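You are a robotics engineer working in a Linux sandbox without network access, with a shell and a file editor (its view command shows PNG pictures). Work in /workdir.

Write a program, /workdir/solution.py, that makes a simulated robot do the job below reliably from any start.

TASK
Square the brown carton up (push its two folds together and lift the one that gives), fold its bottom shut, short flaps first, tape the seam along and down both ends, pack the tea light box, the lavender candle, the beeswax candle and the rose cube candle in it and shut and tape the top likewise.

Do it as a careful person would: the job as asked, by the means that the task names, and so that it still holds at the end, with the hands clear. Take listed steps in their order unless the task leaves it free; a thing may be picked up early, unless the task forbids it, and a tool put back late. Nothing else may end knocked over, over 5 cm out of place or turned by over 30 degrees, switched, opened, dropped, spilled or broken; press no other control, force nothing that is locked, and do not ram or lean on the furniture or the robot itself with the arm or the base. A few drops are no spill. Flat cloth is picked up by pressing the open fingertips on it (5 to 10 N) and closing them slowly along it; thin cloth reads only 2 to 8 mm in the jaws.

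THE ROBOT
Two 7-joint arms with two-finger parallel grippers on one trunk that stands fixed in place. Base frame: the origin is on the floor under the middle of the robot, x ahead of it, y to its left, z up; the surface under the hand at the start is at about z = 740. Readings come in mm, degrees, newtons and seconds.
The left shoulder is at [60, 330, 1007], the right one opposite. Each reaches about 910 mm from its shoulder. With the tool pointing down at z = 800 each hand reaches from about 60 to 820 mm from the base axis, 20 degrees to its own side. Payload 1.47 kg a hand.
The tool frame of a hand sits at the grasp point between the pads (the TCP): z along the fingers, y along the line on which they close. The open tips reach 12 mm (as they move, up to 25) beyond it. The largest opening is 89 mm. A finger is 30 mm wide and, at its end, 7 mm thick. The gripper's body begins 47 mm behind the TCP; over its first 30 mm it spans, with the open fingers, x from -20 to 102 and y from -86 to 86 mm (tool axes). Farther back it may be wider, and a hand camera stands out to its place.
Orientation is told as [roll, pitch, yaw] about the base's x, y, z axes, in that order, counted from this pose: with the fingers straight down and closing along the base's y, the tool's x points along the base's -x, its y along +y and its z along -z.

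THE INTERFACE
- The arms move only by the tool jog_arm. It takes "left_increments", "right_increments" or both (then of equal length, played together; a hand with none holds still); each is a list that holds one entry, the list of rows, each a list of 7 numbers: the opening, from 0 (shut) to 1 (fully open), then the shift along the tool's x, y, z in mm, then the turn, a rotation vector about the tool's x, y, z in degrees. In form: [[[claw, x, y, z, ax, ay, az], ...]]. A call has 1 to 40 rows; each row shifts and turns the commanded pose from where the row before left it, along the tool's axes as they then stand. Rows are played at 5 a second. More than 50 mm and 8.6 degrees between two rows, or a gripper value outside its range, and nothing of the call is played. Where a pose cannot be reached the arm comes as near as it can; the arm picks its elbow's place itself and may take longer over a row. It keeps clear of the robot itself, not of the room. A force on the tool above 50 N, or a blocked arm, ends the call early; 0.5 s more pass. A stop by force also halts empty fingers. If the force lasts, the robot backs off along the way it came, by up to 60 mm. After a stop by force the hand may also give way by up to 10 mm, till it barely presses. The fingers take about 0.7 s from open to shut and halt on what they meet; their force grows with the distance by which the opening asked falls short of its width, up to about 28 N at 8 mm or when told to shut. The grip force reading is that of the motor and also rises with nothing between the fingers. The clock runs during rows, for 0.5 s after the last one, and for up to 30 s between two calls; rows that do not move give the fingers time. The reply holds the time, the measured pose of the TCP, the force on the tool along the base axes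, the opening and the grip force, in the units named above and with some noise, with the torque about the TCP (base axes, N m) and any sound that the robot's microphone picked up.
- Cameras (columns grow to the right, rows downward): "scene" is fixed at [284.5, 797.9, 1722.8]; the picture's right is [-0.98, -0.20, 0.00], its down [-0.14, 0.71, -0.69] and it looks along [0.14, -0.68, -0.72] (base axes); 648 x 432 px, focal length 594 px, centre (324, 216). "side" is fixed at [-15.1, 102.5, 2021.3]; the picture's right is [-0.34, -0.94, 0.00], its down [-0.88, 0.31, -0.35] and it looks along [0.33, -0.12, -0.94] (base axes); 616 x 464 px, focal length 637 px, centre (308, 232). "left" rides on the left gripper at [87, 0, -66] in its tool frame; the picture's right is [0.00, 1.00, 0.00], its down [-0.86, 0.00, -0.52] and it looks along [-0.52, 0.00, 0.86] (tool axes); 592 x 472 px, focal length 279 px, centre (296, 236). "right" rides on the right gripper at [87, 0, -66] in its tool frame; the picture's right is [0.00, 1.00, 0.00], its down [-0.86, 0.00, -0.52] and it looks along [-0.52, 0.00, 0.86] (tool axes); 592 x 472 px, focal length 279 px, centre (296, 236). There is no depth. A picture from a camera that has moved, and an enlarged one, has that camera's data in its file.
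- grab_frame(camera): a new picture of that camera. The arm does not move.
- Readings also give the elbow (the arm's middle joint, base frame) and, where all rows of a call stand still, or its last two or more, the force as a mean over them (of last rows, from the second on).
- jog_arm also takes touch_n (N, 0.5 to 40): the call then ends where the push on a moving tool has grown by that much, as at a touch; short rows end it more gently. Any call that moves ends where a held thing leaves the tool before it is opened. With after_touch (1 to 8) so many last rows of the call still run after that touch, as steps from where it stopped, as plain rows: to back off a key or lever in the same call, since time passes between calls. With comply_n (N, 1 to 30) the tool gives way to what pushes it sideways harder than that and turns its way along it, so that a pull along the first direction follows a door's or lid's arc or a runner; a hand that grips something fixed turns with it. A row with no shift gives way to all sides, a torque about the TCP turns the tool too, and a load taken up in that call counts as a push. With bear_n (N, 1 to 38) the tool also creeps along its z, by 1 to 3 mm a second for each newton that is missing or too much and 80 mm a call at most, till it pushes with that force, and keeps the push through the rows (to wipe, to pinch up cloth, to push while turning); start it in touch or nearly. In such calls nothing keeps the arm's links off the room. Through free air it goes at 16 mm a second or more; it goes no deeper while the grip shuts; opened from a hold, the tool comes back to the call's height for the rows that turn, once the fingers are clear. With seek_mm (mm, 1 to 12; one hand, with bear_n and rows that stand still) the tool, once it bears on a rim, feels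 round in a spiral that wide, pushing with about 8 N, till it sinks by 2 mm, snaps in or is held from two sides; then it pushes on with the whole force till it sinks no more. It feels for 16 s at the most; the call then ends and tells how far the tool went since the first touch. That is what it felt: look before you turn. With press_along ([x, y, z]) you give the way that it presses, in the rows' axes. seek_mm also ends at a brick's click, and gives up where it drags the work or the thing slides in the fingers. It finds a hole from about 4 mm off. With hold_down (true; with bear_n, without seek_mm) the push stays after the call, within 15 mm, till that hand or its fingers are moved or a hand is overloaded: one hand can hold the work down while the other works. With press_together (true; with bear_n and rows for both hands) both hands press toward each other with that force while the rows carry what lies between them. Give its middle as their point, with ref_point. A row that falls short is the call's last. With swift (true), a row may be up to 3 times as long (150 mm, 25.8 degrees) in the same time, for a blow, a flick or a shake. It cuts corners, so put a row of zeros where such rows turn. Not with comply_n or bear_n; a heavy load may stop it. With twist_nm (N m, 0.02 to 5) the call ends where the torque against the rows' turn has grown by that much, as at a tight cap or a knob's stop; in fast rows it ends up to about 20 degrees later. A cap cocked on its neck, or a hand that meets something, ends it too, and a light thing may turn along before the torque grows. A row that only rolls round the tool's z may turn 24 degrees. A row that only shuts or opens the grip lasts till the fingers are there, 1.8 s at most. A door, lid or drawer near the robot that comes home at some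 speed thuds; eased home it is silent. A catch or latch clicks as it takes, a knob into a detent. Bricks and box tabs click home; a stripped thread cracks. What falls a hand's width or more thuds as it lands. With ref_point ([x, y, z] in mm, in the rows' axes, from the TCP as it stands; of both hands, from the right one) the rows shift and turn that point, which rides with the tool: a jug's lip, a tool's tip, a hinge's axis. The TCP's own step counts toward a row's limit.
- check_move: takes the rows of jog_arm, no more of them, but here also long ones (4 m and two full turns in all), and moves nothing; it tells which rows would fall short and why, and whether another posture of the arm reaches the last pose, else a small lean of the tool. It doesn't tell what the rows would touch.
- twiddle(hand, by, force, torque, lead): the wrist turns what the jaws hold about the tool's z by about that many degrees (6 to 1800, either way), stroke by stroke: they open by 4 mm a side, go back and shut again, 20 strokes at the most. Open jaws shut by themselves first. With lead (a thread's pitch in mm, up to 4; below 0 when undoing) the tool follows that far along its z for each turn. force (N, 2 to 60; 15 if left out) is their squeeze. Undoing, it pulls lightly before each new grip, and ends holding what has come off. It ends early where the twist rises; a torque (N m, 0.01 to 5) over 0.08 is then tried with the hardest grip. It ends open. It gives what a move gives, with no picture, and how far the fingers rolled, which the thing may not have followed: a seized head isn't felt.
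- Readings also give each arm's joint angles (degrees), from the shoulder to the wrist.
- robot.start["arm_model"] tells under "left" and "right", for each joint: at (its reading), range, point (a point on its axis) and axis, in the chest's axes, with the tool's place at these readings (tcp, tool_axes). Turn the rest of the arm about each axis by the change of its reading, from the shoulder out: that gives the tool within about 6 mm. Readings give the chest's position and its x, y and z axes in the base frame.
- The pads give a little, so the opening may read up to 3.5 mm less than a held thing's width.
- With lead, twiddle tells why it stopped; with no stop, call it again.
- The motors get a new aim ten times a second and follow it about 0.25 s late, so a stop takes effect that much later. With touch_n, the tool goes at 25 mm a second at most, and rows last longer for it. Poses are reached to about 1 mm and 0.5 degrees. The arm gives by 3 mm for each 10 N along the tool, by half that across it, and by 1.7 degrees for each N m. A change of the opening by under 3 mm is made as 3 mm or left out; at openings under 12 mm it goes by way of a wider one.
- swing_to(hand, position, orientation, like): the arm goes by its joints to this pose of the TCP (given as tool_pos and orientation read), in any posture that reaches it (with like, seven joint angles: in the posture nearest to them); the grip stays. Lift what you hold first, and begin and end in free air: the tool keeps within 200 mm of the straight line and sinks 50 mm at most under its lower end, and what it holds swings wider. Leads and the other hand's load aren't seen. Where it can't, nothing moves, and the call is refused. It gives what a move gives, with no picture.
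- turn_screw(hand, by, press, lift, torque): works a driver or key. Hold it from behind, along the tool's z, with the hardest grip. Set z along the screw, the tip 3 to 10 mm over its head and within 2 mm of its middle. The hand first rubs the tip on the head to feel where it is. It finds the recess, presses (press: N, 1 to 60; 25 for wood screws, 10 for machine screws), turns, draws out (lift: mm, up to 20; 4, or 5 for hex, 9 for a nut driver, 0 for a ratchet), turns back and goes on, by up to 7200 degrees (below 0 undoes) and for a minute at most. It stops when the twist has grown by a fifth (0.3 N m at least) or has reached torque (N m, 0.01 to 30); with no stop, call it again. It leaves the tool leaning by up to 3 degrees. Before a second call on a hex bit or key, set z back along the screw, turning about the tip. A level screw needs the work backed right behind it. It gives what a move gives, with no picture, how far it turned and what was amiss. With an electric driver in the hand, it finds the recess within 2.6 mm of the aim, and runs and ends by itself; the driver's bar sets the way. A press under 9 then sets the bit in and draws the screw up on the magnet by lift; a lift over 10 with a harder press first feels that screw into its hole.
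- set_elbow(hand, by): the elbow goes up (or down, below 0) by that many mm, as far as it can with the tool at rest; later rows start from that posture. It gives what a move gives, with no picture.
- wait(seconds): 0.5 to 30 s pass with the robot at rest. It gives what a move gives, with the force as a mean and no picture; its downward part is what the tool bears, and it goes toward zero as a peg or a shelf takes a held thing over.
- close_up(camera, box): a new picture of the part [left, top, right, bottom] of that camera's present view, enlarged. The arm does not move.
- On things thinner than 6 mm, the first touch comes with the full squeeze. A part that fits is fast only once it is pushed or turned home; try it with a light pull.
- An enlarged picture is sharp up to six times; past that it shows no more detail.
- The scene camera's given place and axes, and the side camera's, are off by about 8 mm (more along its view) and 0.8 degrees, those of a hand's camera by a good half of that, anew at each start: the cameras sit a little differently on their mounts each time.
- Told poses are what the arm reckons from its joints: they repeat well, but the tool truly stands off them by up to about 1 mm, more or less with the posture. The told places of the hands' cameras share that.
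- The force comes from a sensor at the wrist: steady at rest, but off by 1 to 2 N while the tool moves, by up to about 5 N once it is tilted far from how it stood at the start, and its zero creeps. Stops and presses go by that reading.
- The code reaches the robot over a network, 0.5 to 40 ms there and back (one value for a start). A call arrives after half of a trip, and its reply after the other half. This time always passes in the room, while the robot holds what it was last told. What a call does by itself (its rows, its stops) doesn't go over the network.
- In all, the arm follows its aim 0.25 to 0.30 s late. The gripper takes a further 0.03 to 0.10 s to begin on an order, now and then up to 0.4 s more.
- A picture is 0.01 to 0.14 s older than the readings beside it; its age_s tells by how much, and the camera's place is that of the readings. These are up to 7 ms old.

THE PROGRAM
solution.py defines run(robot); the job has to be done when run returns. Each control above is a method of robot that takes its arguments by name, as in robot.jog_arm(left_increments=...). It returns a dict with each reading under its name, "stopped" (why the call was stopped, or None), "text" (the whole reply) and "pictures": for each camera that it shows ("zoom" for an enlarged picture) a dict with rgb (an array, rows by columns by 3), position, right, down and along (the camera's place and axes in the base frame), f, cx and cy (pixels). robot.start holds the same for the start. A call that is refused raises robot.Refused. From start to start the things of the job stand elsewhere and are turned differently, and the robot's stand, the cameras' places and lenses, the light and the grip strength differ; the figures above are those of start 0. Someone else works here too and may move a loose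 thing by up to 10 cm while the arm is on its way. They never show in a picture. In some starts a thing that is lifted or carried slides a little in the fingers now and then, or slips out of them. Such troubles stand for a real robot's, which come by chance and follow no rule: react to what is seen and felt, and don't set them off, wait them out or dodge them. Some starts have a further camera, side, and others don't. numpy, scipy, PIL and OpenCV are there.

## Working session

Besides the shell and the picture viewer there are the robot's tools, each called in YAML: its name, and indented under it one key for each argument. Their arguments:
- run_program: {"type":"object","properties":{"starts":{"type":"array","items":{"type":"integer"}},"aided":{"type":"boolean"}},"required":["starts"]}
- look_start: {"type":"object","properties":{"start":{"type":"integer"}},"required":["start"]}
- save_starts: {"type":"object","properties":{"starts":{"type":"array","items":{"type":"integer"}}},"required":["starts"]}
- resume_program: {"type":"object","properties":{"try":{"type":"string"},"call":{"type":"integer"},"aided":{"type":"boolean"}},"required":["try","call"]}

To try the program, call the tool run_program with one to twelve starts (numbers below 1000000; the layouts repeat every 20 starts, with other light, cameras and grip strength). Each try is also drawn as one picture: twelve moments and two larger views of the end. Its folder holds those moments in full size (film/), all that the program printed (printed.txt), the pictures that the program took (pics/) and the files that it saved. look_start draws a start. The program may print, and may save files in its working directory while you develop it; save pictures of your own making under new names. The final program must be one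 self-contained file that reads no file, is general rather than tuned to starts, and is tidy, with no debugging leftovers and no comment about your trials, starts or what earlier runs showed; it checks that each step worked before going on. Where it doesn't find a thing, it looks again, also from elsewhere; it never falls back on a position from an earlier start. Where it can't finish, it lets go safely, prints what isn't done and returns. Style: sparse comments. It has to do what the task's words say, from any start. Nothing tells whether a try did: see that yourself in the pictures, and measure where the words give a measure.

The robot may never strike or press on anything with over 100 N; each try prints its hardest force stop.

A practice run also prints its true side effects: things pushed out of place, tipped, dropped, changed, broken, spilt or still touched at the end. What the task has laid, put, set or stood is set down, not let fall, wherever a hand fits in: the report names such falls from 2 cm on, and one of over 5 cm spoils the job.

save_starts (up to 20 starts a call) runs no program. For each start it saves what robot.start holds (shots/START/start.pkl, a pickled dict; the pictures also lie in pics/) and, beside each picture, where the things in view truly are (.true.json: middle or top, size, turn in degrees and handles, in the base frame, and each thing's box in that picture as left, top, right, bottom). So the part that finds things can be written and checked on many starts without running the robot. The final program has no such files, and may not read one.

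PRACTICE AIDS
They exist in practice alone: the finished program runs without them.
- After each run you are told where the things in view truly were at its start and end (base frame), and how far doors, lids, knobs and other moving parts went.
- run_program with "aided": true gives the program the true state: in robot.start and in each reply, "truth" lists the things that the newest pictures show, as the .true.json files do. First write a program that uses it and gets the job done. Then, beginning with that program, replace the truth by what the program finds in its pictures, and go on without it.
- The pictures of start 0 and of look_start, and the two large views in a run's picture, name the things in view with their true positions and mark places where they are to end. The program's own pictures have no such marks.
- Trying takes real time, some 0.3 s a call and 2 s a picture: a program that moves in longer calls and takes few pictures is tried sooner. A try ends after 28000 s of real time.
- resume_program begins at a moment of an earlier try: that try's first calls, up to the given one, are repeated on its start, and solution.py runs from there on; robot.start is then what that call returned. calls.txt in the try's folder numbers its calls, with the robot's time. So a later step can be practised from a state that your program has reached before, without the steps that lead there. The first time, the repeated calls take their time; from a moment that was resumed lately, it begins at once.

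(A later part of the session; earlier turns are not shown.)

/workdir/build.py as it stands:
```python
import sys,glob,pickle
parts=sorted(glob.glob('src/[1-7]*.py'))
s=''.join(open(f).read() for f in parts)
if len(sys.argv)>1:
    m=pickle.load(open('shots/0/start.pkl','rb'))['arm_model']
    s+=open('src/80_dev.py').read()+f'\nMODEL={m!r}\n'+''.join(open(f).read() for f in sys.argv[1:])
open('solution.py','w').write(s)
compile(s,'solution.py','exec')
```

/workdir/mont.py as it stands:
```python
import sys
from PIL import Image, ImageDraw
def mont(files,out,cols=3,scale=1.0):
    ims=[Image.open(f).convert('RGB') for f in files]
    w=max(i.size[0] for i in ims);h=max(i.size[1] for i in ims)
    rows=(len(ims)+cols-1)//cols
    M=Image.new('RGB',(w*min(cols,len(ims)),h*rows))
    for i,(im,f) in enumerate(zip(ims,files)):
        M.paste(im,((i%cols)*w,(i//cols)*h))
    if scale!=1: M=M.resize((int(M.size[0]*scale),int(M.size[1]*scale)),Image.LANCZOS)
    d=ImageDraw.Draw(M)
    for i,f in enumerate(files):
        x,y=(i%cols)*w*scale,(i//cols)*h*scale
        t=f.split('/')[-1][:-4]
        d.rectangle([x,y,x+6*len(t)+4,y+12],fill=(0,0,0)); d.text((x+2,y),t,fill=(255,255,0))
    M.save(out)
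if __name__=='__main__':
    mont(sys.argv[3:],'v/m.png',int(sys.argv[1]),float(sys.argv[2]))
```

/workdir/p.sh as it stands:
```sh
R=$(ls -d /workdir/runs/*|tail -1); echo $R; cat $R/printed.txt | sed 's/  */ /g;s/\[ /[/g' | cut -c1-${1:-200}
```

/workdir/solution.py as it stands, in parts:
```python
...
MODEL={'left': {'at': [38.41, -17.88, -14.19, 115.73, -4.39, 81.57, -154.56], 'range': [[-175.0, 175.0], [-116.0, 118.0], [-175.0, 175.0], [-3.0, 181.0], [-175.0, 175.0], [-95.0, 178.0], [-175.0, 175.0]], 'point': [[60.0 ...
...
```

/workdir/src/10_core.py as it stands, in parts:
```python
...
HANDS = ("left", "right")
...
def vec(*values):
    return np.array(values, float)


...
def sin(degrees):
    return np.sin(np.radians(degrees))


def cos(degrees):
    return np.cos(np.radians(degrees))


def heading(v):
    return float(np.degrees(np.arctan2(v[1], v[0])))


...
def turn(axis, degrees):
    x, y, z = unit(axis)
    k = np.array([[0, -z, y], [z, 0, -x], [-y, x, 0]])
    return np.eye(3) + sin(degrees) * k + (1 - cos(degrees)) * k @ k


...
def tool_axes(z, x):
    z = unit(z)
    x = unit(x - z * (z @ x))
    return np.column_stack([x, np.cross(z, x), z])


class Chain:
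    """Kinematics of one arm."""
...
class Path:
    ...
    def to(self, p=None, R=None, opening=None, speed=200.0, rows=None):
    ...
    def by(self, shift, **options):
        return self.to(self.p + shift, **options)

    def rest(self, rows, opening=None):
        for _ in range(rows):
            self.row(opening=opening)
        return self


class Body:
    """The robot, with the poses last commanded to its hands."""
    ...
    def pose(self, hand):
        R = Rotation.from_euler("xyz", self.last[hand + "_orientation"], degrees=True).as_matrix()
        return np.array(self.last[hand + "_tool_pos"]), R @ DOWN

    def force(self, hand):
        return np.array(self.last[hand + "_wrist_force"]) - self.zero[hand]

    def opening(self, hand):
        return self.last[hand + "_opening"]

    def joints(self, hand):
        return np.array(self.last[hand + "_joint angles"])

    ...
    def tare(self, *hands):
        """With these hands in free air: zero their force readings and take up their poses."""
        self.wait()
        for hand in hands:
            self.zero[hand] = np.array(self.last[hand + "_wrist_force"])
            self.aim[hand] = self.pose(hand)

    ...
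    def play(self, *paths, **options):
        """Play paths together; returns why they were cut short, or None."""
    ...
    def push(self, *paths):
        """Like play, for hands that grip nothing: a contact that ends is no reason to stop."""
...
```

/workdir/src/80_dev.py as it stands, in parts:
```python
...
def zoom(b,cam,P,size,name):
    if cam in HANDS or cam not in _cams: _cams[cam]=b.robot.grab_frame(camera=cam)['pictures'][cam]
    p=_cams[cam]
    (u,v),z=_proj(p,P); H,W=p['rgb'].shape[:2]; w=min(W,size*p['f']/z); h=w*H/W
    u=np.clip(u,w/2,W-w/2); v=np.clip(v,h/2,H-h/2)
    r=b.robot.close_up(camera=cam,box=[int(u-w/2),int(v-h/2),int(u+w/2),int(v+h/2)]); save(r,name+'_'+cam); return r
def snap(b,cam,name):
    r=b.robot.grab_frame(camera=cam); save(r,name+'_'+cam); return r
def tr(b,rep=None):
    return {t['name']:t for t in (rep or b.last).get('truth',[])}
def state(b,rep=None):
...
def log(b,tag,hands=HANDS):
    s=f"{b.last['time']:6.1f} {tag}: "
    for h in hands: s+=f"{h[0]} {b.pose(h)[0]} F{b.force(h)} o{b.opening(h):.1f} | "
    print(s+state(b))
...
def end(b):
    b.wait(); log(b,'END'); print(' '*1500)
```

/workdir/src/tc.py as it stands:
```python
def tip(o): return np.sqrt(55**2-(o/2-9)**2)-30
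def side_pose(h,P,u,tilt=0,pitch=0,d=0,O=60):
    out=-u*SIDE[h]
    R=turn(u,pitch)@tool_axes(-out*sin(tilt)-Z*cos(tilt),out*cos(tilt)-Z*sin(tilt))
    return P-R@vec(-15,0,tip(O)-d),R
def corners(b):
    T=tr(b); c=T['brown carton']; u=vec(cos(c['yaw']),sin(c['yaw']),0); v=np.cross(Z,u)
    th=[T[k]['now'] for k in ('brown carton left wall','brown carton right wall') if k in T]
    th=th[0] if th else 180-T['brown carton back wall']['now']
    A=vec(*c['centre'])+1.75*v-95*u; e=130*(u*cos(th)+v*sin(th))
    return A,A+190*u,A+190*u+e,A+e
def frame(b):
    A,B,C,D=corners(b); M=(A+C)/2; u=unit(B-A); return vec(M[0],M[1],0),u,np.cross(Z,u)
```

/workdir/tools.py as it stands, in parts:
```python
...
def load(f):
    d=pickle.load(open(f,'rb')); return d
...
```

```bash
cd /workdir && sh p.sh; R=$(ls -d runs/*|tail -1); tail -1 $R/calls.txt; python3 mont.py 3 0.8 $R/d0*.png
```

```text
/workdir/runs/014_start4
[450. -97.1 0. ] [-0.2 -1. 0. ] [1. -0.2 0. ]
 175.5 ready: l [355.9 -74.9 973. ] F[0. 0. 0.] o0.0 | r [544.6 -118.7 974.2] F[0. 0. 0.] o0.0 | C[385, -82, 856] y-103 t90 Bb=-2 Bw=90 Fb=-2 Ft=1 Lb=83 Lw=90 Rb=83 Rw=90 
 178.4 a 20: l [381.5 -82.2 970.4] F[-6.7 1.4 -0.6] o0.0 | r [517.3 -114.1 971.8] F[6.3 -1.3 -0.3] o0.0 | C[385, -84, 857] y-102 t89 Bb=18 Bw=91 Fb=18 Ft=1 Lb=83 Lw=89 Rb=83 Rw=89 
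 181.4 a 45: l [397. -86.5 962.2] F[-6.9 2.5 2.9] o0.0 | r [503.8 -111. 963.4] F[6.8 -2.4 2.1] o0.0 | C[385, -84, 856] y-103 t90 Bb=38 Bt=1 Bw=90 Fb=37 Lb=85 Lw=90 Rb=85 Rw=90 
 184.3 a 70: l [417. -91.2 950.6] F[-4.4 1.4 4.1] o0.0 | r [483.2 -105.3 951.1] F[4.4 -1.5 3.5] o0.0 | C[385, -84, 856] y-103 t90 Bb=66 Bt=1 Bw=90 Fb=65 Lb=88 Lw=90 Rb=88 Rw=90 
 187.3 a 85: l [422.4 -92.6 942.5] F[-6. 2.1 5.7] o0.0 | r [477.5 -104.3 942.6] F[5.3 -1.6 3.9] o0.0 | C[385, -84, 856] y-103 t90 Bb=78 Bt=1 Bw=90 Fb=77 Lb=89 Lw=90 Rb=89 Rw=90 
 190.3 a 20: l [384.3 -82. 971.7] F[0.2 -0.1 0.1] o0.0 | r [515. -112.1 971.3] F[0. 0.1 -0.4] o0.0 | C[385, -83, 856] y-103 t90 Bb=40 Bt=1 Bw=90 Fb=40 Ft=1 Lb=86 Lw=90 Rb=86 Rw=90 
 203.1 h 50: l [466.5 -30.7 964.4] F[-0.3 0.7 3.2] o58.4 | C[385, -83, 856] y-103 t90 Bb=47 Bt=1 Bw=90 Fb=48 Ft=1 Lb=86 Lw=90 Rb=86 Rw=90 
 205.4 h 70: l [467. -30.7 954.6] F[-0.2 0.3 7.6] o36.8 | C[385, -83, 856] y-103 t90 Bb=65 Bt=1 Bw=90 Fb=66 Ft=1 Lb=88 Lw=90 Rb=88 Rw=90 
 207.8 h 85: l [467.1 -30.7 944. ] F[0.2 0.9 9.1] o30.8 | C[386, -83, 856] y-103 t90 Bb=78 Bt=1 Bw=90 Fb=78 Lb=89 Lw=90 Rb=89 Rw=90 
 210.2 h 90: l [467.4 -30.7 939.1] F[-0.1 0.6 8.4] o31.2 | C[386, -83, 856] y-103 t90 Bb=83 Bt=1 Bw=90 Fb=83 Lb=89 Lw=90 Rb=89 Rw=90 
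 212.5 h 95: l [467.7 -30.9 935. ] F[-0.1 1.9 8.6] o27.6 | C[386, -83, 856] y-103 t90 Bb=88 Bt=1 Bw=90 Fb=89 Lb=90 Lw=90 Rb=90 Rw=90 
 214.0 END: l [467.6 -30.9 934.8] F[0.1 2.2 8.2] o27.6 | r [399.6 -400. 1001.3] F[0.1 -0.1 0. ] o0.0 | C[386, -83, 856] y-103 t90 Bb=88 Bt=1 Bw=90 Fb=89 Lb=90 Lw=90 Rb=90 Rw=90 
 
95 214.0 s wait
```

View /workdir/v/m.png

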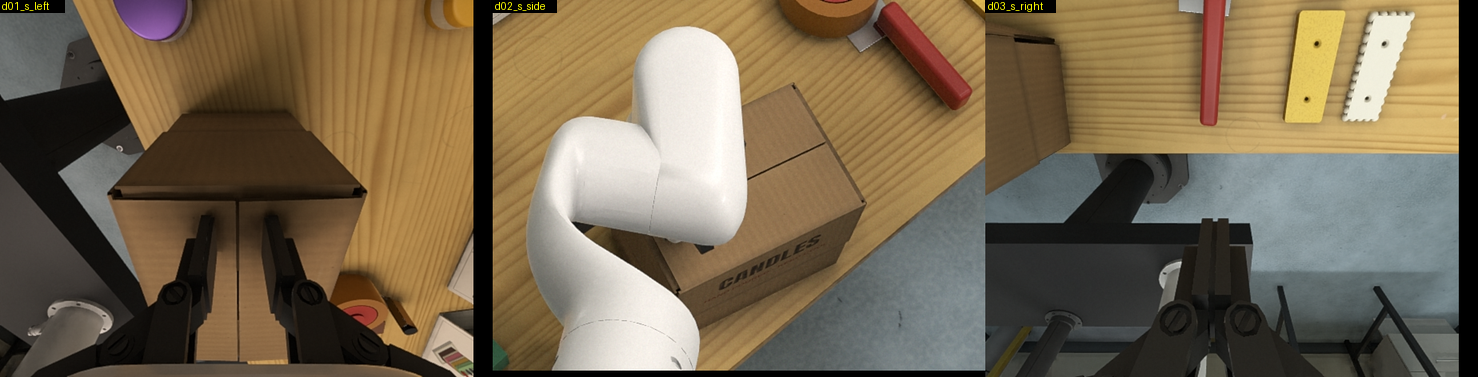

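```bash
cd /workdir
cat > kin.py <<'EOF'
import pickle,numpy as np
exec(open('/workdir/src/10_core.py').read())
np.set_printoptions(precision=0,suppress=True,linewidth=200)
_d=pickle.load(open('/workdir/shots/0/start.pkl','rb'))
CH={h:Chain(_d['arm_model'][h],np.array(_d['chest position'])) for h in HANDS}
def bfk(c,Q):
    N=len(Q); R=np.tile(np.eye(3),(N,1,1)); t=np.zeros((N,3)); P=[];A=[]
    for j in range(7):
        p,a=c.points[j],c.axes[j]; P.append(R@p+t); A.append(R@a)
        K=np.array([[0,-a[2],a[1]],[a[2],0,-a[0]],[-a[1],a[0],0]]); th=np.radians(Q[:,j]-c.at[j])[:,None,None]
        S=np.eye(3)+np.sin(th)*K+(1-np.cos(th))*(K@K)
        t=t+np.einsum('nij,nj->ni',R,p-S@p); R=R@S
    return R@c.tcp+t,R@c.tool,np.stack(P,1),np.stack(A,1)
def bik(c,p,R,Q,steps=40,center=0.0):
    Q=Q.copy(); mid=(c.low+c.high)/2; half=(c.high-c.low)/2
    for i in range(steps):
        h,Rn,P,A=bfk(c,Q)
        e=np.c_[(p-h)/300,Rotation.from_matrix(R@Rn.transpose(0,2,1)).as_rotvec()]
        J=np.concatenate([np.cross(A,h[:,None]-P)/300,A],2).transpose(0,2,1)
        I=J.transpose(0,2,1)@np.linalg.inv(J@J.transpose(0,2,1)+1e-4*np.eye(6))
        g=-center*((Q-mid)/half)**7*(i<steps-3)
        s=np.degrees(np.einsum('nij,nj->ni',I,e-np.einsum('nij,nj->ni',J,g))+g)
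        s*=np.minimum(1,25/np.maximum(np.abs(s).max(1),1e-9))[:,None]
        Q=np.clip(Q+s,c.low,c.high)
    return Q,np.linalg.norm(e,axis=1)<5e-3
def margin(c,Q): return np.minimum(Q-c.low,c.high-Q).min(1)
def seeds(c,n,rng=np.random.default_rng(0)): return rng.uniform(c.low,c.high,(n,7))
def gun_axes(d,beta):
    gx=-Z*cos(beta)-d*sin(beta); gy=-d*cos(beta)+Z*sin(beta); return np.column_stack([gx,gy,np.cross(gx,gy)])
def grasp(t,s): return tool_axes(vec(sin(t),0,-cos(t)),s*X)
EOF
cat > scan1.py <<'EOF'
from kin import *
import sys
c=CH['right']
def path(M,hd,t,s,b0,b1):
    d=vec(cos(hd),sin(hd),0); keys=[(-125,-50,b0),(-110,12,b0/2),(0,12,15),(110,12,45),(110,-50,b1),(125,-70,45)]
    for k0,k1 in zip(keys,keys[1:]):
        for a,z,be in np.linspace(k0,k1,4)[:-1]:
            G=gun_axes(d,be); yield M+d*a+Z*z+G@vec(48-235,30,0),G@grasp(t,s)
for s,t in [(1,0),(1,30),(1,45),(-1,0),(-1,25)]:
  for hd in (90,110,130,150,170):
    out=[]
    for M in [(420,-60,910),(420,-160,910),(420,-160,848),(520,-60,910),(520,-160,848),(620,-200,910)]:
        ps=list(path(vec(*M),hd,t,s,-20,70)); Q,ok=bik(c,*ps[0],seeds(c,60),50,0.3); Q=Q[ok]
        m=np.full(len(Q),999.)
        for p,R in ps:
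            if not len(Q): break
            Q1,ok=bik(c,p,R,Q,9,0.3); el=bfk(c,Q1)[2][:,3,2]
            ok&=(np.abs(Q1-Q).max(1)<60)&(el>1000); m=np.minimum(m,margin(c,Q1))[ok]; Q=Q1[ok]
        out.append(int(m.max()) if len(Q) else -1)
    print(s,t,hd,out)
EOF
time python3 scan1.py
```

```text
1 0 90 [3, 4, -1, 15, 0, 16]
1 0 110 [12, 6, 0, 14, -1, 9]
1 0 130 [15, 8, -1, 4, -1, 6]
1 0 150 [8, -1, -1, -1, 3, 11]
1 0 170 [-1, -1, -1, 6, 0, -1]
1 30 90 [9, 10, 9, 33, 30, 45]
1 30 110 [26, 22, 26, 45, 36, 44]
1 30 130 [28, 17, 23, 41, 35, 29]
1 30 150 [19, 9, 13, 22, 4, 7]
1 30 170 [4, -1, -1, 2, -1, -1]
1 45 90 [-1, 20, 14, -1, 32, 36]
1 45 110 [33, 17, 19, 31, 23, 15]
1 45 130 [28, 24, 26, 13, 27, 12]
1 45 150 [20, 12, 16, -1, 15, -1]
1 45 170 [-1, -1, -1, -1, -1, -1]
-1 0 90 [0, 0, -1, 15, 1, 18]
-1 0 110 [14, 5, 3, 15, 7, 11]
-1 0 130 [14, 4, 1, 8, -1, 5]
-1 0 150 [6, -1, -1, 0, -1, 9]
-1 0 170 [-1, -1, 3, 0, -1, -1]
-1 25 90 [11, 11, 10, 27, 26, 46]
-1 25 110 [27, 21, 22, 43, 36, 50]
-1 25 130 [32, 14, 22, 46, 25, 27]
-1 25 150 [27, -1, 7, 21, 2, 5]
-1 25 170 [-1, -1, -1, -1, -1, -1]
real	0m10.855s
user	0m10.828s
sys	0m0.093s
```

```bash
cd /workdir && cat >> src/tc.py <<'EOF'
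def gun_axes(d,beta):
    gx=-Z*cos(beta)-d*sin(beta); gy=-d*cos(beta)+Z*sin(beta); return np.column_stack([gx,gy,np.cross(gx,gy)])
GR=tool_axes(vec(sin(30),0,-cos(30)),X); GP=vec(48,0,0); ROLLER=vec(235,-30,0)
def gun_pose(P,d,beta):
    G=gun_axes(d,beta); return P+G@(GP-ROLLER),G@GR
def gun_err(b):
    g=tr(b).get('red tape gun')
    if not g: return 'unseen'
    p,R=b.pose('right'); G=R@GR.T
    return f"{G.T@(vec(*g['centre'])-p)+GP} {[G.T@(vec(*h)-p)+GP for h in g.get('handles',[])]}"
EOF
cat > src/t6.py <<'EOF'
def run(robot):
    b=Body(robot,MODEL); b.tare('right'); h='right'
    M,u,v=frame(b); d=-u
    H=vec(463,-390,769); G=turn(Z,-5)
    p,R=H+G@GP,G@GR
    b.play(b.path(h).to(p+Z*80,R,50).to(p,speed=60).rest(2)); b.tare(h); log(b,'at',[h]); print(gun_err(b)); snap(b,h,'at')
    b.play(b.path(h).rest(5,0)); log(b,'grip',[h]); print(gun_err(b),b.last['right_gripper_force'])
    b.play(b.path(h).by(Z*60,speed=50).by(Z*150).rest(4)); log(b,'up',[h]); print(gun_err(b),b.last['right_wrist_torque'],b.joints(h)); snap(b,h,'up')
    G1=turn(Z,heading(d)+20)
    P=M-d*190+Z*900
    p1,R1=gun_pose(P,d,-10)
    b.play(b.path(h).to(vec(460,-480,1050),G1@GR).rest(2)); log(b,'yaw',[h]); print(gun_err(b),b.joints(h))
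    b.play(b.path(h).to(p1,turn(Z,45)@R1).rest(2)); log(b,'vert',[h]); print(gun_err(b),b.joints(h))
    b.play(b.path(h).to(p1,R1).rest(2)); log(b,'vert',[h]); print(gun_err(b),b.joints(h))
    snap(b,'scene','v'); snap(b,'side','v'); snap(b,h,'v')
    end(b)
EOF
python3 build.py src/tc.py src/t6.py
```

```text
(no output)
```

resume_program:
  try: "014_start4"
  call: 95
  aided: true

```text
start 4: the program ran to its end; ended at 238 s after 14 calls; force stops 0; side effects: order carton back bottom is still touched; order carton front bottom is still touched; oc gun is still touched; picture: runs/015_start4/film.png
truly, at the start (base frame, mm): brown carton middle [482.0, -59.0, 742.0], turned -95.0 degrees; tea light box middle [532.0, 170.0, 758.0], turned 4.0 degrees; brown carton inside top [437.0, -55.0, 808.0], turned -95.0 degrees; lavender candle middle [429.0, 107.0, 760.0], turned -58.0 degrees; beeswax candle middle [690.0, 51.0, 757.0], turned 45.0 degrees; rose cube candle middle [627.0, 178.0, 758.0], turned -107.0 degrees; brown carton back wall middle [471.0, -188.0, 750.0], turned to 178.0 degrees (shut 90.0, open 0.0); brown carton back bottom flap middle [387.0, -181.0, 750.0], turned to 0.0 degrees (shut 90.0, open 0.0); brown carton front bottom flap middle [398.0, -52.0, 742.0], turned to 0.0 degrees (shut 90.0, open 0.0); brown carton left wall middle [484.0, -29.0, 748.0], turned to 2.0 degrees (shut 90.0, open 0.0); brown carton left bottom flap middle [404.0, -22.0, 748.0], turned to 0.0 degrees (shut 90.0, open 0.0); brown carton back top flap middle [555.0, -195.0, 750.0], turned to 0.0 degrees (shut 90.0, open 0.0); brown carton front top flap middle [565.0, -66.0, 742.0], turned to 0.0 degrees (shut 90.0, open 0.0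); brown carton left top flap middle [564.0, -35.0, 748.0], turned to 0.0 degrees (shut 90.0, open 0.0); red tape gun middle [557.0, -381.0, 769.0], turned -5.0 degrees
truly, at the end (base frame, mm): brown carton middle [385.0, -83.0, 856.0], turned -103.0 degrees; tea light box middle [532.0, 170.0, 758.0], turned 4.0 degrees; brown carton inside top [450.0, -98.0, 901.0], turned -103.0 degrees; lavender candle middle [429.0, 107.0, 760.0], turned -58.0 degrees; beeswax candle middle [690.0, 51.0, 757.0], turned 45.0 degrees; rose cube candle middle [627.0, 178.0, 758.0], turned -107.0 degrees; brown carton left bottom flap middle [465.0, -36.0, 903.0], turned to 89.6 degrees (shut 90.0, open 0.0); red tape gun middle [396.0, -353.0, 1030.0], turned 55.0 degrees; brown carton back bottom flap middle [483.0, -106.0, 907.0], turned to 89.6 degrees (shut 90.0, open 0.0); brown carton front bottom flap middle [418.0, -91.0, 907.0], turned to 90.0 degrees (shut 90.0, open 0.0); brown carton left wall middle [473.0, -4.0, 856.0], turned to 89.9 degrees (shut 90.0, open 0.0); brown carton back wall middle [516.0, -114.0, 856.0], turned to 90.1 degrees (shut 90.0, open 0.0); brown carton right bottom flap middle [436.0, -160.0, 903.0], turned to 89.6 degrees (shut 90.0, open 0.0); brown carton left top flap middle [473.0, -4.0, 777.0], turned to 0.0 degrees (shut 90.0, open 0.0); brown carton right wall middle [429.0, -193.0, 856.0], turned to 89.9 degrees (shut 90.0, open 0.0); brown carton back top flap middle [515.0, -113.0, 773.0], turned to 1.0 degrees (shut 90.0, open 0.0)
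truly, parts that move: brown carton back wall turns from 90 (shut) to 0 (open) degrees: 178 at the start, 90.1 to 178 on the way, 90.1 at the end; brown carton back bottom flap turns from 90 (shut) to 0 (open) degrees: 0 at the start, -1.5 to 89.6 on the way, 89.6 at the end; brown carton front bottom flap turns from 90 (shut) to 0 (open) degrees: 0 at the start, -1.5 to 90 on the way, 90 at the end; brown carton left wall turns from 90 (shut) to 0 (open) degrees: 2 at the start, 2 to 89.9 on the way, 89.9 at the end; brown carton left bottom flap turns from 90 (shut) to 0 (open) degrees: 0 at the start, 0 to 89.6 on the way, 89.6 at the end; brown carton back top flap turns from 90 (shut) to 0 (open) degrees: 0 at the start, 0 to 1.2 on the way, 1 at the end; brown carton front top flap turns from 90 (shut) to 0 (open) degrees: 0 at the start, 0 to 0.8 on the way, 0.4 at the end; brown carton left top flap turns from 90 (shut) to 0 (open) degrees: 0 at the start, 0 to 0 on the way, 0 at the end
 
[94.5 17.4 -2.4] [array([1.7, 0. , 2.3])] [-0.08, 0.37, -0.02] [  0.  -20.7  -8.7 147.6  -2.8  23.2  -1.5]
 229.7 yaw: r [ 461.1 -480.6 1050.2] F[-0.3  0.  -4.3] o22.0 | C[385, -83, 856] y-103 t90 Bb=90 Bt=1 Bw=90 Fb=90 Lb=90 Lw=90 Rb=90 Rw=90 
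[95.1 17.4 -2.3] [array([ 2.2, -0.2,  2.9])] [  32.4   13.8  -74.1   98.    32.4  102.1 -141.2]
 234.1 vert: r [ 394.8 -344.5 1079.5] F[ 0.1 -0.2 -3.9] o22.0 | C[385, -83, 856] y-103 t90 Bb=90 Bt=1 Bw=90 Fb=90 Lb=90 Lw=90 Rb=90 Rw=90 
[95.2 17.3 -3.1] [array([ 1.8, -0.5,  3.5])] [  50.5 -108.6  -56.6  159.5  -57.2   58.6 -175.4]
 236.2 vert: r [ 395.  -344.1 1079.5] F[ 0.2  0.5 -4. ] o22.0 | C[385, -83, 856] y-103 t90 Bb=90 Bt=1 Bw=90 Fb=90 Lb=90 Lw=90 Rb=90 Rw=90 
[95.3 17.  -2.7] [array([ 1.8, -0. ,  4.1])] [  37.1  -85.3  -30.7  170.7  -77.    49.7 -112.5]
 237.7 END: l [467.4 -31.1 933.8] F[-0.1  0.3  7.4] o27.2 | r [ 395.  -344.2 1079.6] F[ 0.2  0.4 -4. ] o22.0 | C[385, -83, 856] y-103 t90 Bb=90 Bt=1 Bw=90 Fb=90 Lb=90 Lw=90 Rb=90 Rw=90
```

```bash
cd /workdir && sh p.sh 110; R=$(ls -d runs/*|tail -1); tail -1 $R/calls.txt; python3 mont.py 3 0.8 $R/d0*.png
```

```text
/workdir/runs/015_start4
 219.9 at: r [510.4 -393.5 768.8] F[0. 0. 0.] o50.0 | C[386, -83, 856] y-103 t90 Bb=89 Bw=90 Fb=90 Lb=90 Lw=90
[93.3 16.5 0.3] [array([0.5, -0.6, 0.1])]
 222.1 grip: r [510.4 -393.7 769.8] F[-0.5 0.7 3.3] o22.0 | C[386, -83, 856] y-103 t90 Bb=89 Bw=90 Fb=90 Lb=90
[93.2 17.7 -0.9] [array([0.4, 0.6, -0.7])] 27.7
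 225.9 up: r [510.1 -394.2 978.5] F[0.2 0.2 -4.3] o22.0 | C[386, -83, 856] y-103 t90 Bb=90 Bt=1 Bw=90 Fb=90 Lb
[94.5 17.4 -2.4] [array([1.7, 0. , 2.3])] [-0.08, 0.37, -0.02] [0. -20.7 -8.7 147.6 -2.8 23.2 -1.5]
 229.7 yaw: r [461.1 -480.6 1050.2] F[-0.3 0. -4.3] o22.0 | C[385, -83, 856] y-103 t90 Bb=90 Bt=1 Bw=90 Fb=90 
[95.1 17.4 -2.3] [array([2.2, -0.2, 2.9])] [32.4 13.8 -74.1 98. 32.4 102.1 -141.2]
 234.1 vert: r [394.8 -344.5 1079.5] F[0.1 -0.2 -3.9] o22.0 | C[385, -83, 856] y-103 t90 Bb=90 Bt=1 Bw=90 Fb=9
[95.2 17.3 -3.1] [array([1.8, -0.5, 3.5])] [50.5 -108.6 -56.6 159.5 -57.2 58.6 -175.4]
 236.2 vert: r [395. -344.1 1079.5] F[0.2 0.5 -4. ] o22.0 | C[385, -83, 856] y-103 t90 Bb=90 Bt=1 Bw=90 Fb=90 
[95.3 17. -2.7] [array([1.8, -0. , 4.1])] [37.1 -85.3 -30.7 170.7 -77. 49.7 -112.5]
 237.7 END: l [467.4 -31.1 933.8] F[-0.1 0.3 7.4] o27.2 | r [395. -344.2 1079.6] F[0.2 0.4 -4. ] o22.0 | C[385
 
109 237.7 s wait
```

View /workdir/v/m.png

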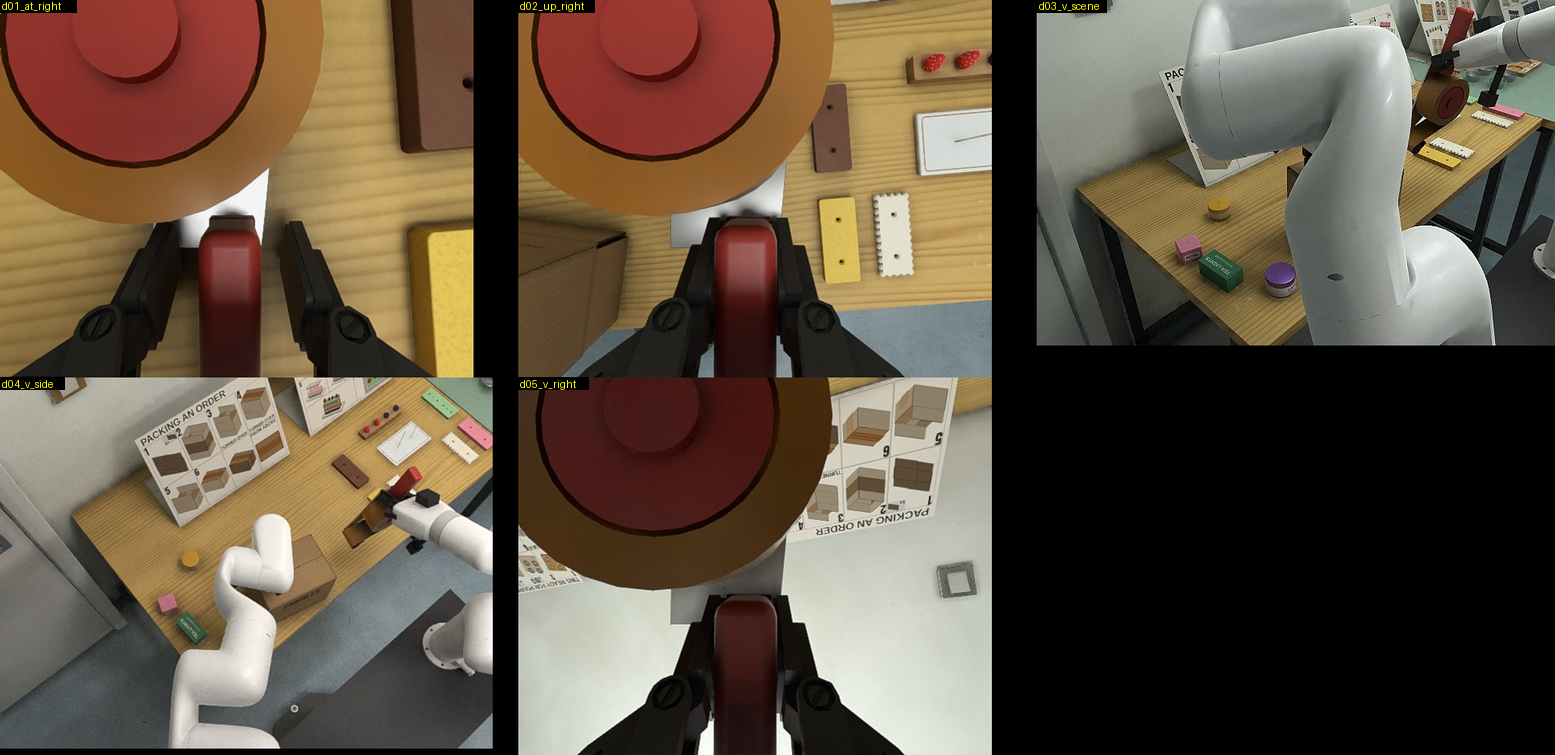

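```bash
cd /workdir
cat >> src/tc.py <<'EOF'
def tapes(b):
    for n,t in tr(b).items():
        if 'tape' in n and 'gun' not in n: print('   ',t)
    for l in b.last['text'].split('\n'):
        if 'sound' in l or 'hear' in l or 'microphone' in l: print('   ',l[:200])
EOF
cat > src/t7.py <<'EOF'
def run(robot):
    global ROLLER
    b=Body(robot,MODEL); b.grip['right']=0; b.tare('right'); h='right'
    M,u,v=frame(b); d=-u; M=M+Z*910.2; ROLLER=vec(235,-30,-12)
    def go(a,z,be,speed=30,**k):
        s=b.play(b.path(h).to(*gun_pose(M+d*a+Z*z,d,be),speed=speed).rest(2),**k)
        p,R=b.pose(h); P=p+R@GR.T@(ROLLER-GP)-M; F=b.force(h)
        print(f'{a} {z} {be}: at {P@d:.1f} {P[2]:.1f} F {F@d:.1f} {F[2]:.1f} {F@v:.1f} o{b.opening(h):.1f} L{b.force("left")}',state(b)[:34]); tapes(b)
    go(-140,-45,-10,80); go(-115,-45,-10); go(-108,-45,-10); go(-104,-45,-10)
    zoom(b,'side',M-d*80,300,'a')
    go(-104,-25,-10); go(-104,-3,-10); go(-102,6,0); go(-94,9,10)
    zoom(b,'side',M-d*80,300,'b')
    go(-70,8,10); go(-45,8,10)
    zoom(b,'side',M-d*80,300,'c'); snap(b,'left','c'); print(gun_err(b),b.joints(h))
    end(b)
EOF
python3 build.py src/tc.py src/t7.py
```

```text
(no output)
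```

resume_program:
  try: "015_start4"
  call: 109
  aided: true

```text
start 4: the program ran to its end; ended at 259 s after 17 calls; force stops 0; side effects: order carton back bottom is still touched; order carton front bottom is still touched; oc gun is still touched; picture: runs/016_start4/film.png
truly, at the start (base frame, mm): brown carton middle [482.0, -59.0, 742.0], turned -95.0 degrees; tea light box middle [532.0, 170.0, 758.0], turned 4.0 degrees; brown carton inside top [437.0, -55.0, 808.0], turned -95.0 degrees; lavender candle middle [429.0, 107.0, 760.0], turned -58.0 degrees; beeswax candle middle [690.0, 51.0, 757.0], turned 45.0 degrees; rose cube candle middle [627.0, 178.0, 758.0], turned -107.0 degrees; brown carton back wall middle [471.0, -188.0, 750.0], turned to 178.0 degrees (shut 90.0, open 0.0); brown carton back bottom flap middle [387.0, -181.0, 750.0], turned to 0.0 degrees (shut 90.0, open 0.0); brown carton front bottom flap middle [398.0, -52.0, 742.0], turned to 0.0 degrees (shut 90.0, open 0.0); brown carton left wall middle [484.0, -29.0, 748.0], turned to 2.0 degrees (shut 90.0, open 0.0); brown carton left bottom flap middle [404.0, -22.0, 748.0], turned to 0.0 degrees (shut 90.0, open 0.0); brown carton back top flap middle [555.0, -195.0, 750.0], turned to 0.0 degrees (shut 90.0, open 0.0); brown carton front top flap middle [565.0, -66.0, 742.0], turned to 0.0 degrees (shut 90.0, open 0.0); brown carton left top flap middle [564.0, -35.0, 748.0], turned to 0.0 degrees (shut 90.0, open 0.0); red tape gun middle [557.0, -381.0, 769.0], turned -5.0 degrees
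truly, at the end (base frame, mm): brown carton middle [386.0, -82.0, 856.0], turned -103.0 degrees; tea light box middle [532.0, 170.0, 758.0], turned 4.0 degrees; brown carton inside top [450.0, -97.0, 901.0], turned -103.0 degrees; lavender candle middle [429.0, 107.0, 760.0], turned -58.0 degrees; beeswax candle middle [690.0, 51.0, 757.0], turned 45.0 degrees; rose cube candle middle [627.0, 178.0, 758.0], turned -107.0 degrees; brown carton left bottom flap middle [465.0, -35.0, 903.0], turned to 90.0 degrees (shut 90.0, open 0.0); red tape gun middle [426.0, -160.0, 1069.0], turned -94.0 degrees; brown carton back bottom flap middle [483.0, -105.0, 907.0], turned to 90.2 degrees (shut 90.0, open 0.0); brown carton front bottom flap middle [418.0, -90.0, 907.0], turned to 90.4 degrees (shut 90.0, open 0.0); brown carton left wall middle [473.0, -3.0, 856.0], turned to 89.8 degrees (shut 90.0, open 0.0); brown carton back wall middle [516.0, -113.0, 856.0], turned to 90.2 degrees (shut 90.0, open 0.0); brown carton right bottom flap middle [436.0, -159.0, 903.0], turned to 90.0 degrees (shut 90.0, open 0.0); brown carton left top flap middle [473.0, -3.0, 777.0], turned to 0.0 degrees (shut 90.0, open 0.0); brown carton right wall middle [428.0, -192.0, 856.0], turned to 89.8 degrees (shut 90.0, open 0.0); brown carton front top flap middle [386.0, -82.0, 773.0], turned to 0.4 degrees (shut 90.0, open 0.0)
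truly, parts that move: brown carton back wall turns from 90 (shut) to 0 (open) degrees: 178 at the start, 90.1 to 178 on the way, 90.2 at the end; brown carton back bottom flap turns from 90 (shut) to 0 (open) degrees: 0 at the start, 0 to 90.2 on the way, 90.2 at the end; brown carton front bottom flap turns from 90 (shut) to 0 (open) degrees: 0 at the start, 0 to 90.4 on the way, 90.4 at the end; brown carton left wall turns from 90 (shut) to 0 (open) degrees: 2 at the start, 2 to 89.9 on the way, 89.8 at the end; brown carton left bottom flap turns from 90 (shut) to 0 (open) degrees: 0 at the start, 0 to 90 on the way, 90 at the end; brown carton back top flap turns from 90 (shut) to 0 (open) degrees: 0 at the start, 0 to 1.1 on the way, 1 at the end; brown carton front top flap turns from 90 (shut) to 0 (open) degrees: 0 at the start, 0 to 0.4 on the way, 0.4 at the end; brown carton left top flap turns from 90 (shut) to 0 (open) degrees: 0 at the start, 0 to 0 on the way, 0 at the end
2.0 L[0.  1.8 7.7] C[385, -82, 857] y-103 t90 Bb=90 B
    heard: rip
-104 -25 -10: at -110.7 -26.8 F -4.4 -0.1 -0.4 o22.4 L[0.  2.1 7.6] C[385, -82, 857] y-103 t90 Bb=90 B
    heard: rip
-104 -3 -10: at -110.0 -5.6 F -4.3 -0.4 -0.3 o22.4 L[0.1 2.3 7.9] C[386, -82, 857] y-103 t90 Bb=90 B
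    heard: rip
-102 6 0: at -103.6 7.3 F -2.6 4.1 0.2 o22.0 L[0.4 1.3 7.5] C[386, -82, 856] y-103 t90 Bb=90 B
    heard: rip
-94 9 10: at -100.9 8.2 F -4.9 2.6 -0.6 o22.4 L[0.7 1.6 7.5] C[386, -82, 856] y-103 t90 Bb=90 B
-70 8 10: at -68.7 12.7 F -0.9 8.5 0.1 o22.0 L[0.3 1.6 7.1] C[386, -82, 856] y-103 t90 Bb=90 B
    heard: rip
-45 8 10: at -43.6 12.6 F -1.2 7.8 -0.2 o22.0 L[0.5 1.6 7.3] C[386, -82, 856] y-103 t90 Bb=90 B
    heard: rip
[94.9 16.8 -2. ] [array([1.7, 0.4, 2.1])] [ 51.5 -31.4   0.3 140.6 -65.1  64.  -93.2]
 258.7 END: l [467.2 -30.1 933.5] F[0.4 1.3 7.2] o27.2 | r [ 430.  -135.7 1112.3] F[-0.5 -1.   7.7] o22.0 | C[386, -82, 856] y-103 t90 Bb=90 Bt=1 Bw=90 Fb=90 Lb=90 Lw=90 Rb=90 Rw=90
```

```bash
cd /workdir && sh p.sh 200; R=$(ls -d runs/*|tail -1); tail -1 $R/calls.txt; python3 mont.py 2 1 $R/d0*.png
```

```text
/workdir/runs/016_start4
-140 -45 -10: at -139.5 -44.9 F -0.2 0.2 0.0 o22.0 L[0.1 0.2 7.2] C[385, -83, 856] y-103 t90 Bb=90 B
-115 -45 -10: at -115.1 -44.8 F -0.2 0.0 -0.1 o22.0 L[0.2 0.5 7.1] C[385, -83, 856] y-103 t90 Bb=90 B
-108 -45 -10: at -113.1 -46.7 F -3.6 0.2 -0.1 o22.0 L[0.1 0.7 7.5] C[385, -83, 857] y-103 t90 Bb=90 B
-104 -45 -10: at -110.9 -47.7 F -5.0 0.2 -0.3 o22.0 L[0. 1.8 7.7] C[385, -82, 857] y-103 t90 Bb=90 B
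 heard: rip
-104 -25 -10: at -110.7 -26.8 F -4.4 -0.1 -0.4 o22.4 L[0. 2.1 7.6] C[385, -82, 857] y-103 t90 Bb=90 B
 heard: rip
-104 -3 -10: at -110.0 -5.6 F -4.3 -0.4 -0.3 o22.4 L[0.1 2.3 7.9] C[386, -82, 857] y-103 t90 Bb=90 B
 heard: rip
-102 6 0: at -103.6 7.3 F -2.6 4.1 0.2 o22.0 L[0.4 1.3 7.5] C[386, -82, 856] y-103 t90 Bb=90 B
 heard: rip
-94 9 10: at -100.9 8.2 F -4.9 2.6 -0.6 o22.4 L[0.7 1.6 7.5] C[386, -82, 856] y-103 t90 Bb=90 B
-70 8 10: at -68.7 12.7 F -0.9 8.5 0.1 o22.0 L[0.3 1.6 7.1] C[386, -82, 856] y-103 t90 Bb=90 B
 heard: rip
-45 8 10: at -43.6 12.6 F -1.2 7.8 -0.2 o22.0 L[0.5 1.6 7.3] C[386, -82, 856] y-103 t90 Bb=90 B
 heard: rip
[94.9 16.8 -2. ] [array([1.7, 0.4, 2.1])] [51.5 -31.4 0.3 140.6 -65.1 64. -93.2]
 258.7 END: l [467.2 -30.1 933.5] F[0.4 1.3 7.2] o27.2 | r [430. -135.7 1112.3] F[-0.5 -1. 7.7] o22.0 | C[386, -82, 856] y-103 t90 Bb=90 Bt=1 Bw=90 Fb=90 Lb=90 Lw=90 Rb=90 Rw=90 
 
126 258.7 s wait
```

View /workdir/v/m.png

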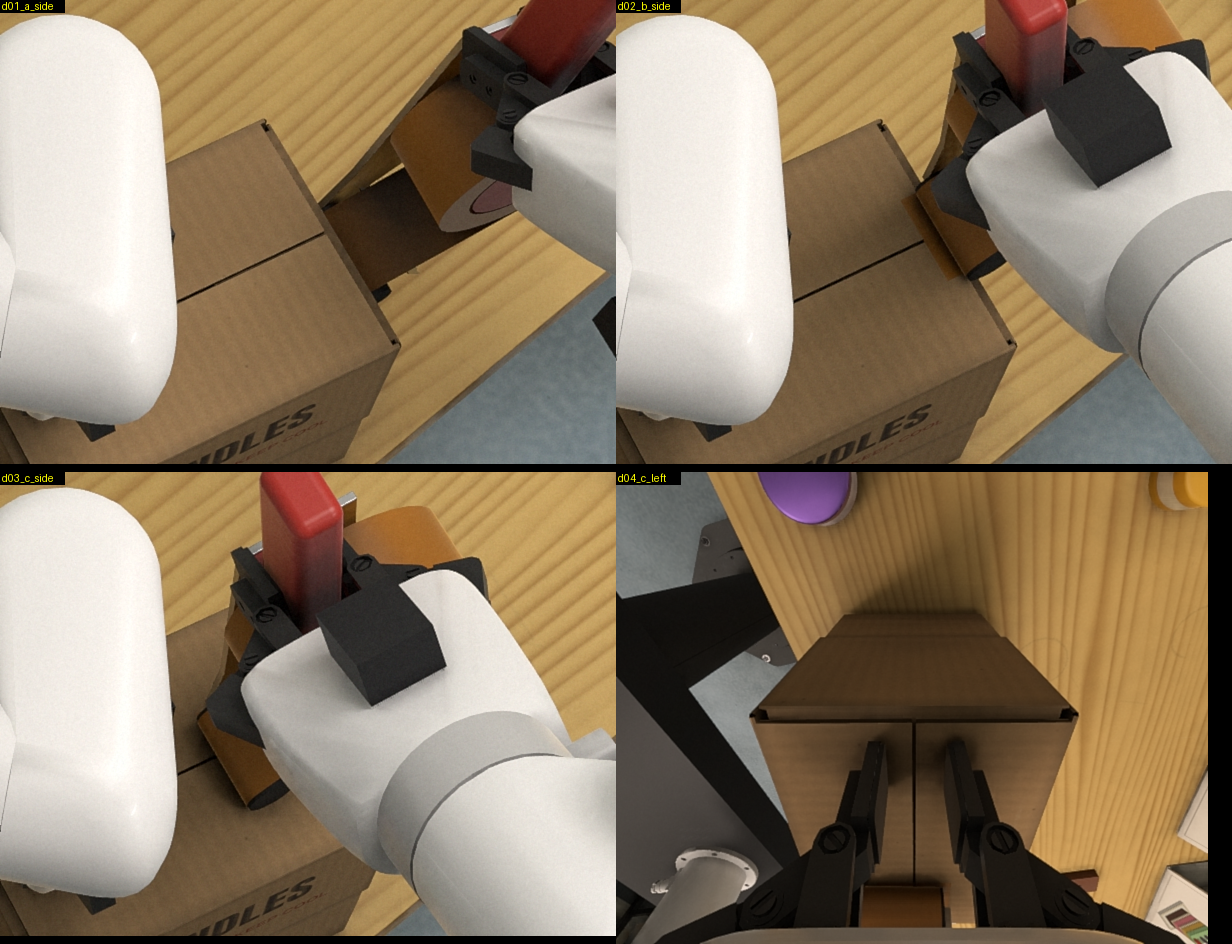

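```bash
cd /workdir
cat >> src/tc.py <<'EOF'
def gunner(b,M,d,roller=vec(235,-30,-9)):
    global ROLLER
    ROLLER=roller; h='right'; v=np.cross(d,Z)
    def go(a,z,be,speed=30,**k):
        s=b.play(b.path(h).to(*gun_pose(M+d*a+Z*z,d,be),speed=speed).rest(2),**k)
        p,R=b.pose(h); P=p+R@GR.T@(ROLLER-GP)-M; F=b.force(h)
        print(f'{a} {z} {be}: at {P@d:.1f} {P[2]:.1f} F {F@d:.1f} {F[2]:.1f} {F@v:.1f} o{b.opening(h):.1f} L{b.force("left")}',state(b)[:60],b.last.get('heard','')); tapes(b)
    return go
EOF
cat > src/t8.py <<'EOF'
def run(robot):
    b=Body(robot,MODEL); b.grip['right']=0; h='right'; b.zero[h]=vec(0,0,-4); print([k for k in b.last])
    M,u,v=frame(b); d=-u; M=M+Z*910.2; go=gunner(b,M,d)
    go(-45,8,10)
    b.push(b.path('left').by(Z*30).by(d*200+Z*30).rest(2)); log(b,'off',['left'])
    go(0,8,10); go(50,8,10); go(90,8,10)
    snap(b,'left','a')
    go(90,40,10); zoom(b,'side',M,300,'b'); snap(b,'left','b')
    go(120,90,10); zoom(b,'side',M,300,'c'); snap(b,'left','c')
    go(-200,150,10,100); zoom(b,'side',M,300,'c')
    end(b)
EOF
python3 build.py src/tc.py src/t8.py
```

```text
(no output)
```

resume_program:
  try: "016_start4"
  call: 126
  aided: true

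```text
start 4: the program ran to its end; ended at 284 s after 18 calls; force stops 0; side effects: oc gun is still touched; picture: runs/017_start4/film.png
truly, at the start (base frame, mm): brown carton middle [482.0, -59.0, 742.0], turned -95.0 degrees; tea light box middle [532.0, 170.0, 758.0], turned 4.0 degrees; brown carton inside top [437.0, -55.0, 808.0], turned -95.0 degrees; lavender candle middle [429.0, 107.0, 760.0], turned -58.0 degrees; beeswax candle middle [690.0, 51.0, 757.0], turned 45.0 degrees; rose cube candle middle [627.0, 178.0, 758.0], turned -107.0 degrees; brown carton back wall middle [471.0, -188.0, 750.0], turned to 178.0 degrees (shut 90.0, open 0.0); brown carton back bottom flap middle [387.0, -181.0, 750.0], turned to 0.0 degrees (shut 90.0, open 0.0); brown carton front bottom flap middle [398.0, -52.0, 742.0], turned to 0.0 degrees (shut 90.0, open 0.0); brown carton left wall middle [484.0, -29.0, 748.0], turned to 2.0 degrees (shut 90.0, open 0.0); brown carton left bottom flap middle [404.0, -22.0, 748.0], turned to 0.0 degrees (shut 90.0, open 0.0); brown carton back top flap middle [555.0, -195.0, 750.0], turned to 0.0 degrees (shut 90.0, open 0.0); brown carton front top flap middle [565.0, -66.0, 742.0], turned to 0.0 degrees (shut 90.0, open 0.0); brown carton left top flap middle [564.0, -35.0, 748.0], turned to 0.0 degrees (shut 90.0, open 0.0); red tape gun middle [557.0, -381.0, 769.0], turned -5.0 degrees
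truly, at the end (base frame, mm): brown carton middle [385.0, -82.0, 856.0], turned -103.0 degrees; tea light box middle [532.0, 170.0, 758.0], turned 4.0 degrees; brown carton inside top [449.0, -97.0, 901.0], turned -103.0 degrees; lavender candle middle [429.0, 107.0, 760.0], turned -58.0 degrees; beeswax candle middle [690.0, 51.0, 757.0], turned 45.0 degrees; rose cube candle middle [627.0, 178.0, 758.0], turned -107.0 degrees; red tape gun middle [393.0, -312.0, 1206.0], turned -106.0 degrees; brown carton left wall middle [472.0, -3.0, 856.0], turned to 89.8 degrees (shut 90.0, open 0.0); brown carton left bottom flap middle [464.0, -35.0, 903.0], turned to 90.0 degrees (shut 90.0, open 0.0); brown carton left top flap middle [472.0, -3.0, 777.0], turned to 0.0 degrees (shut 90.0, open 0.0); brown carton front bottom flap middle [417.0, -90.0, 907.0], turned to 90.4 degrees (shut 90.0, open 0.0); brown carton back bottom flap middle [482.0, -105.0, 907.0], turned to 90.3 degrees (shut 90.0, open 0.0); brown carton back wall middle [515.0, -113.0, 856.0], turned to 90.2 degrees (shut 90.0, open 0.0); brown carton right bottom flap middle [435.0, -159.0, 903.0], turned to 90.0 degrees (shut 90.0, open 0.0); brown carton front top flap middle [385.0, -82.0, 773.0], turned to 1.2 degrees (shut 90.0, open 0.0); brown carton right wall middle [427.0, -192.0, 856.0], turned to 89.8 degrees (shut 90.0, open 0.0)
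truly, parts that move: brown carton back wall turns from 90 (shut) to 0 (open) degrees: 178 at the start, 90.1 to 178 on the way, 90.2 at the end; brown carton back bottom flap turns from 90 (shut) to 0 (open) degrees: 0 at the start, 0 to 90.3 on the way, 90.3 at the end; brown carton front bottom flap turns from 90 (shut) to 0 (open) degrees: 0 at the start, 0 to 90.4 on the way, 90.4 at the end; brown carton left wall turns from 90 (shut) to 0 (open) degrees: 2 at the start, 2 to 89.9 on the way, 89.8 at the end; brown carton left bottom flap turns from 90 (shut) to 0 (open) degrees: 0 at the start, 0 to 90 on the way, 90 at the end; brown carton back top flap turns from 90 (shut) to 0 (open) degrees: 0 at the start, 0 to 0 on the way, 0 at the end; brown carton front top flap turns from 90 (shut) to 0 (open) degrees: 0 at the start, 0 to 1.3 on the way, 1.2 at the end; brown carton left top flap turns from 90 (shut) to 0 (open) degrees: 0 at the start, 0 to 0 on the way, 0 at the end
-0.4  0.5] C[385, -82, 856] y-103 t90 Bb=90 Bw=90 Fb=90 Ft=1 Lb=90 Lw=9 rip, rip
    heard: rip, rip
50 8 10: at 50.1 11.6 F -1.2 15.4 0.3 o22.0 L[ 0.3 -0.5  0.2] C[385, -82, 856] y-103 t90 Bb=90 Bw=90 Fb=90 Ft=1 Lb=90 Lw=9 rip, rip
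    heard: rip, rip
90 8 10: at 92.1 11.8 F 0.1 14.3 1.3 o22.0 L[ 0.3 -0.4  0.5] C[387, -73, 863] y-103 t90 Bb=90 Bw=90 Fb=90 Ft=1 Lb=90 Lw=9 rip
    heard: rip
   STOP fell short
90 40 10: at 88.1 34.7 F 0.5 -0.2 0.3 o22.0 L[ 0.3 -0.4  0.4] C[385, -82, 856] y-103 t90 Bb=90 Fb=90 Ft=1 Lb=90 Lw=90 Rb=9 
120 90 10: at 121.1 90.2 F 0.5 -0.1 0.2 o22.0 L[ 0.4 -0.5  0.4] C[385, -82, 856] y-103 t90 Bb=90 Bw=90 Fb=90 Ft=1 Lb=90 Lw=9 
-200 150 10: at -200.5 148.9 F 0.6 -0.2 0.3 o22.0 L[ 0.3 -0.3  0.4] C[385, -82, 856] y-103 t90 Bb=90 Bw=90 Fb=90 Ft=1 Lb=90 Lw=9 snap
    heard: snap
 283.6 END: l [511.3 165.  989.2] F[ 0.3 -0.3  0.5] o27.2 | r [ 398.  -288.  1248.5] F[ 0.4  0.4 -0.2] o22.0 | C[385, -82, 856] y-103 t90 Bb=90 Bw=90 Fb=90 Ft=1 Lb=90 Lw=90 Rb=90 Rw=90
```

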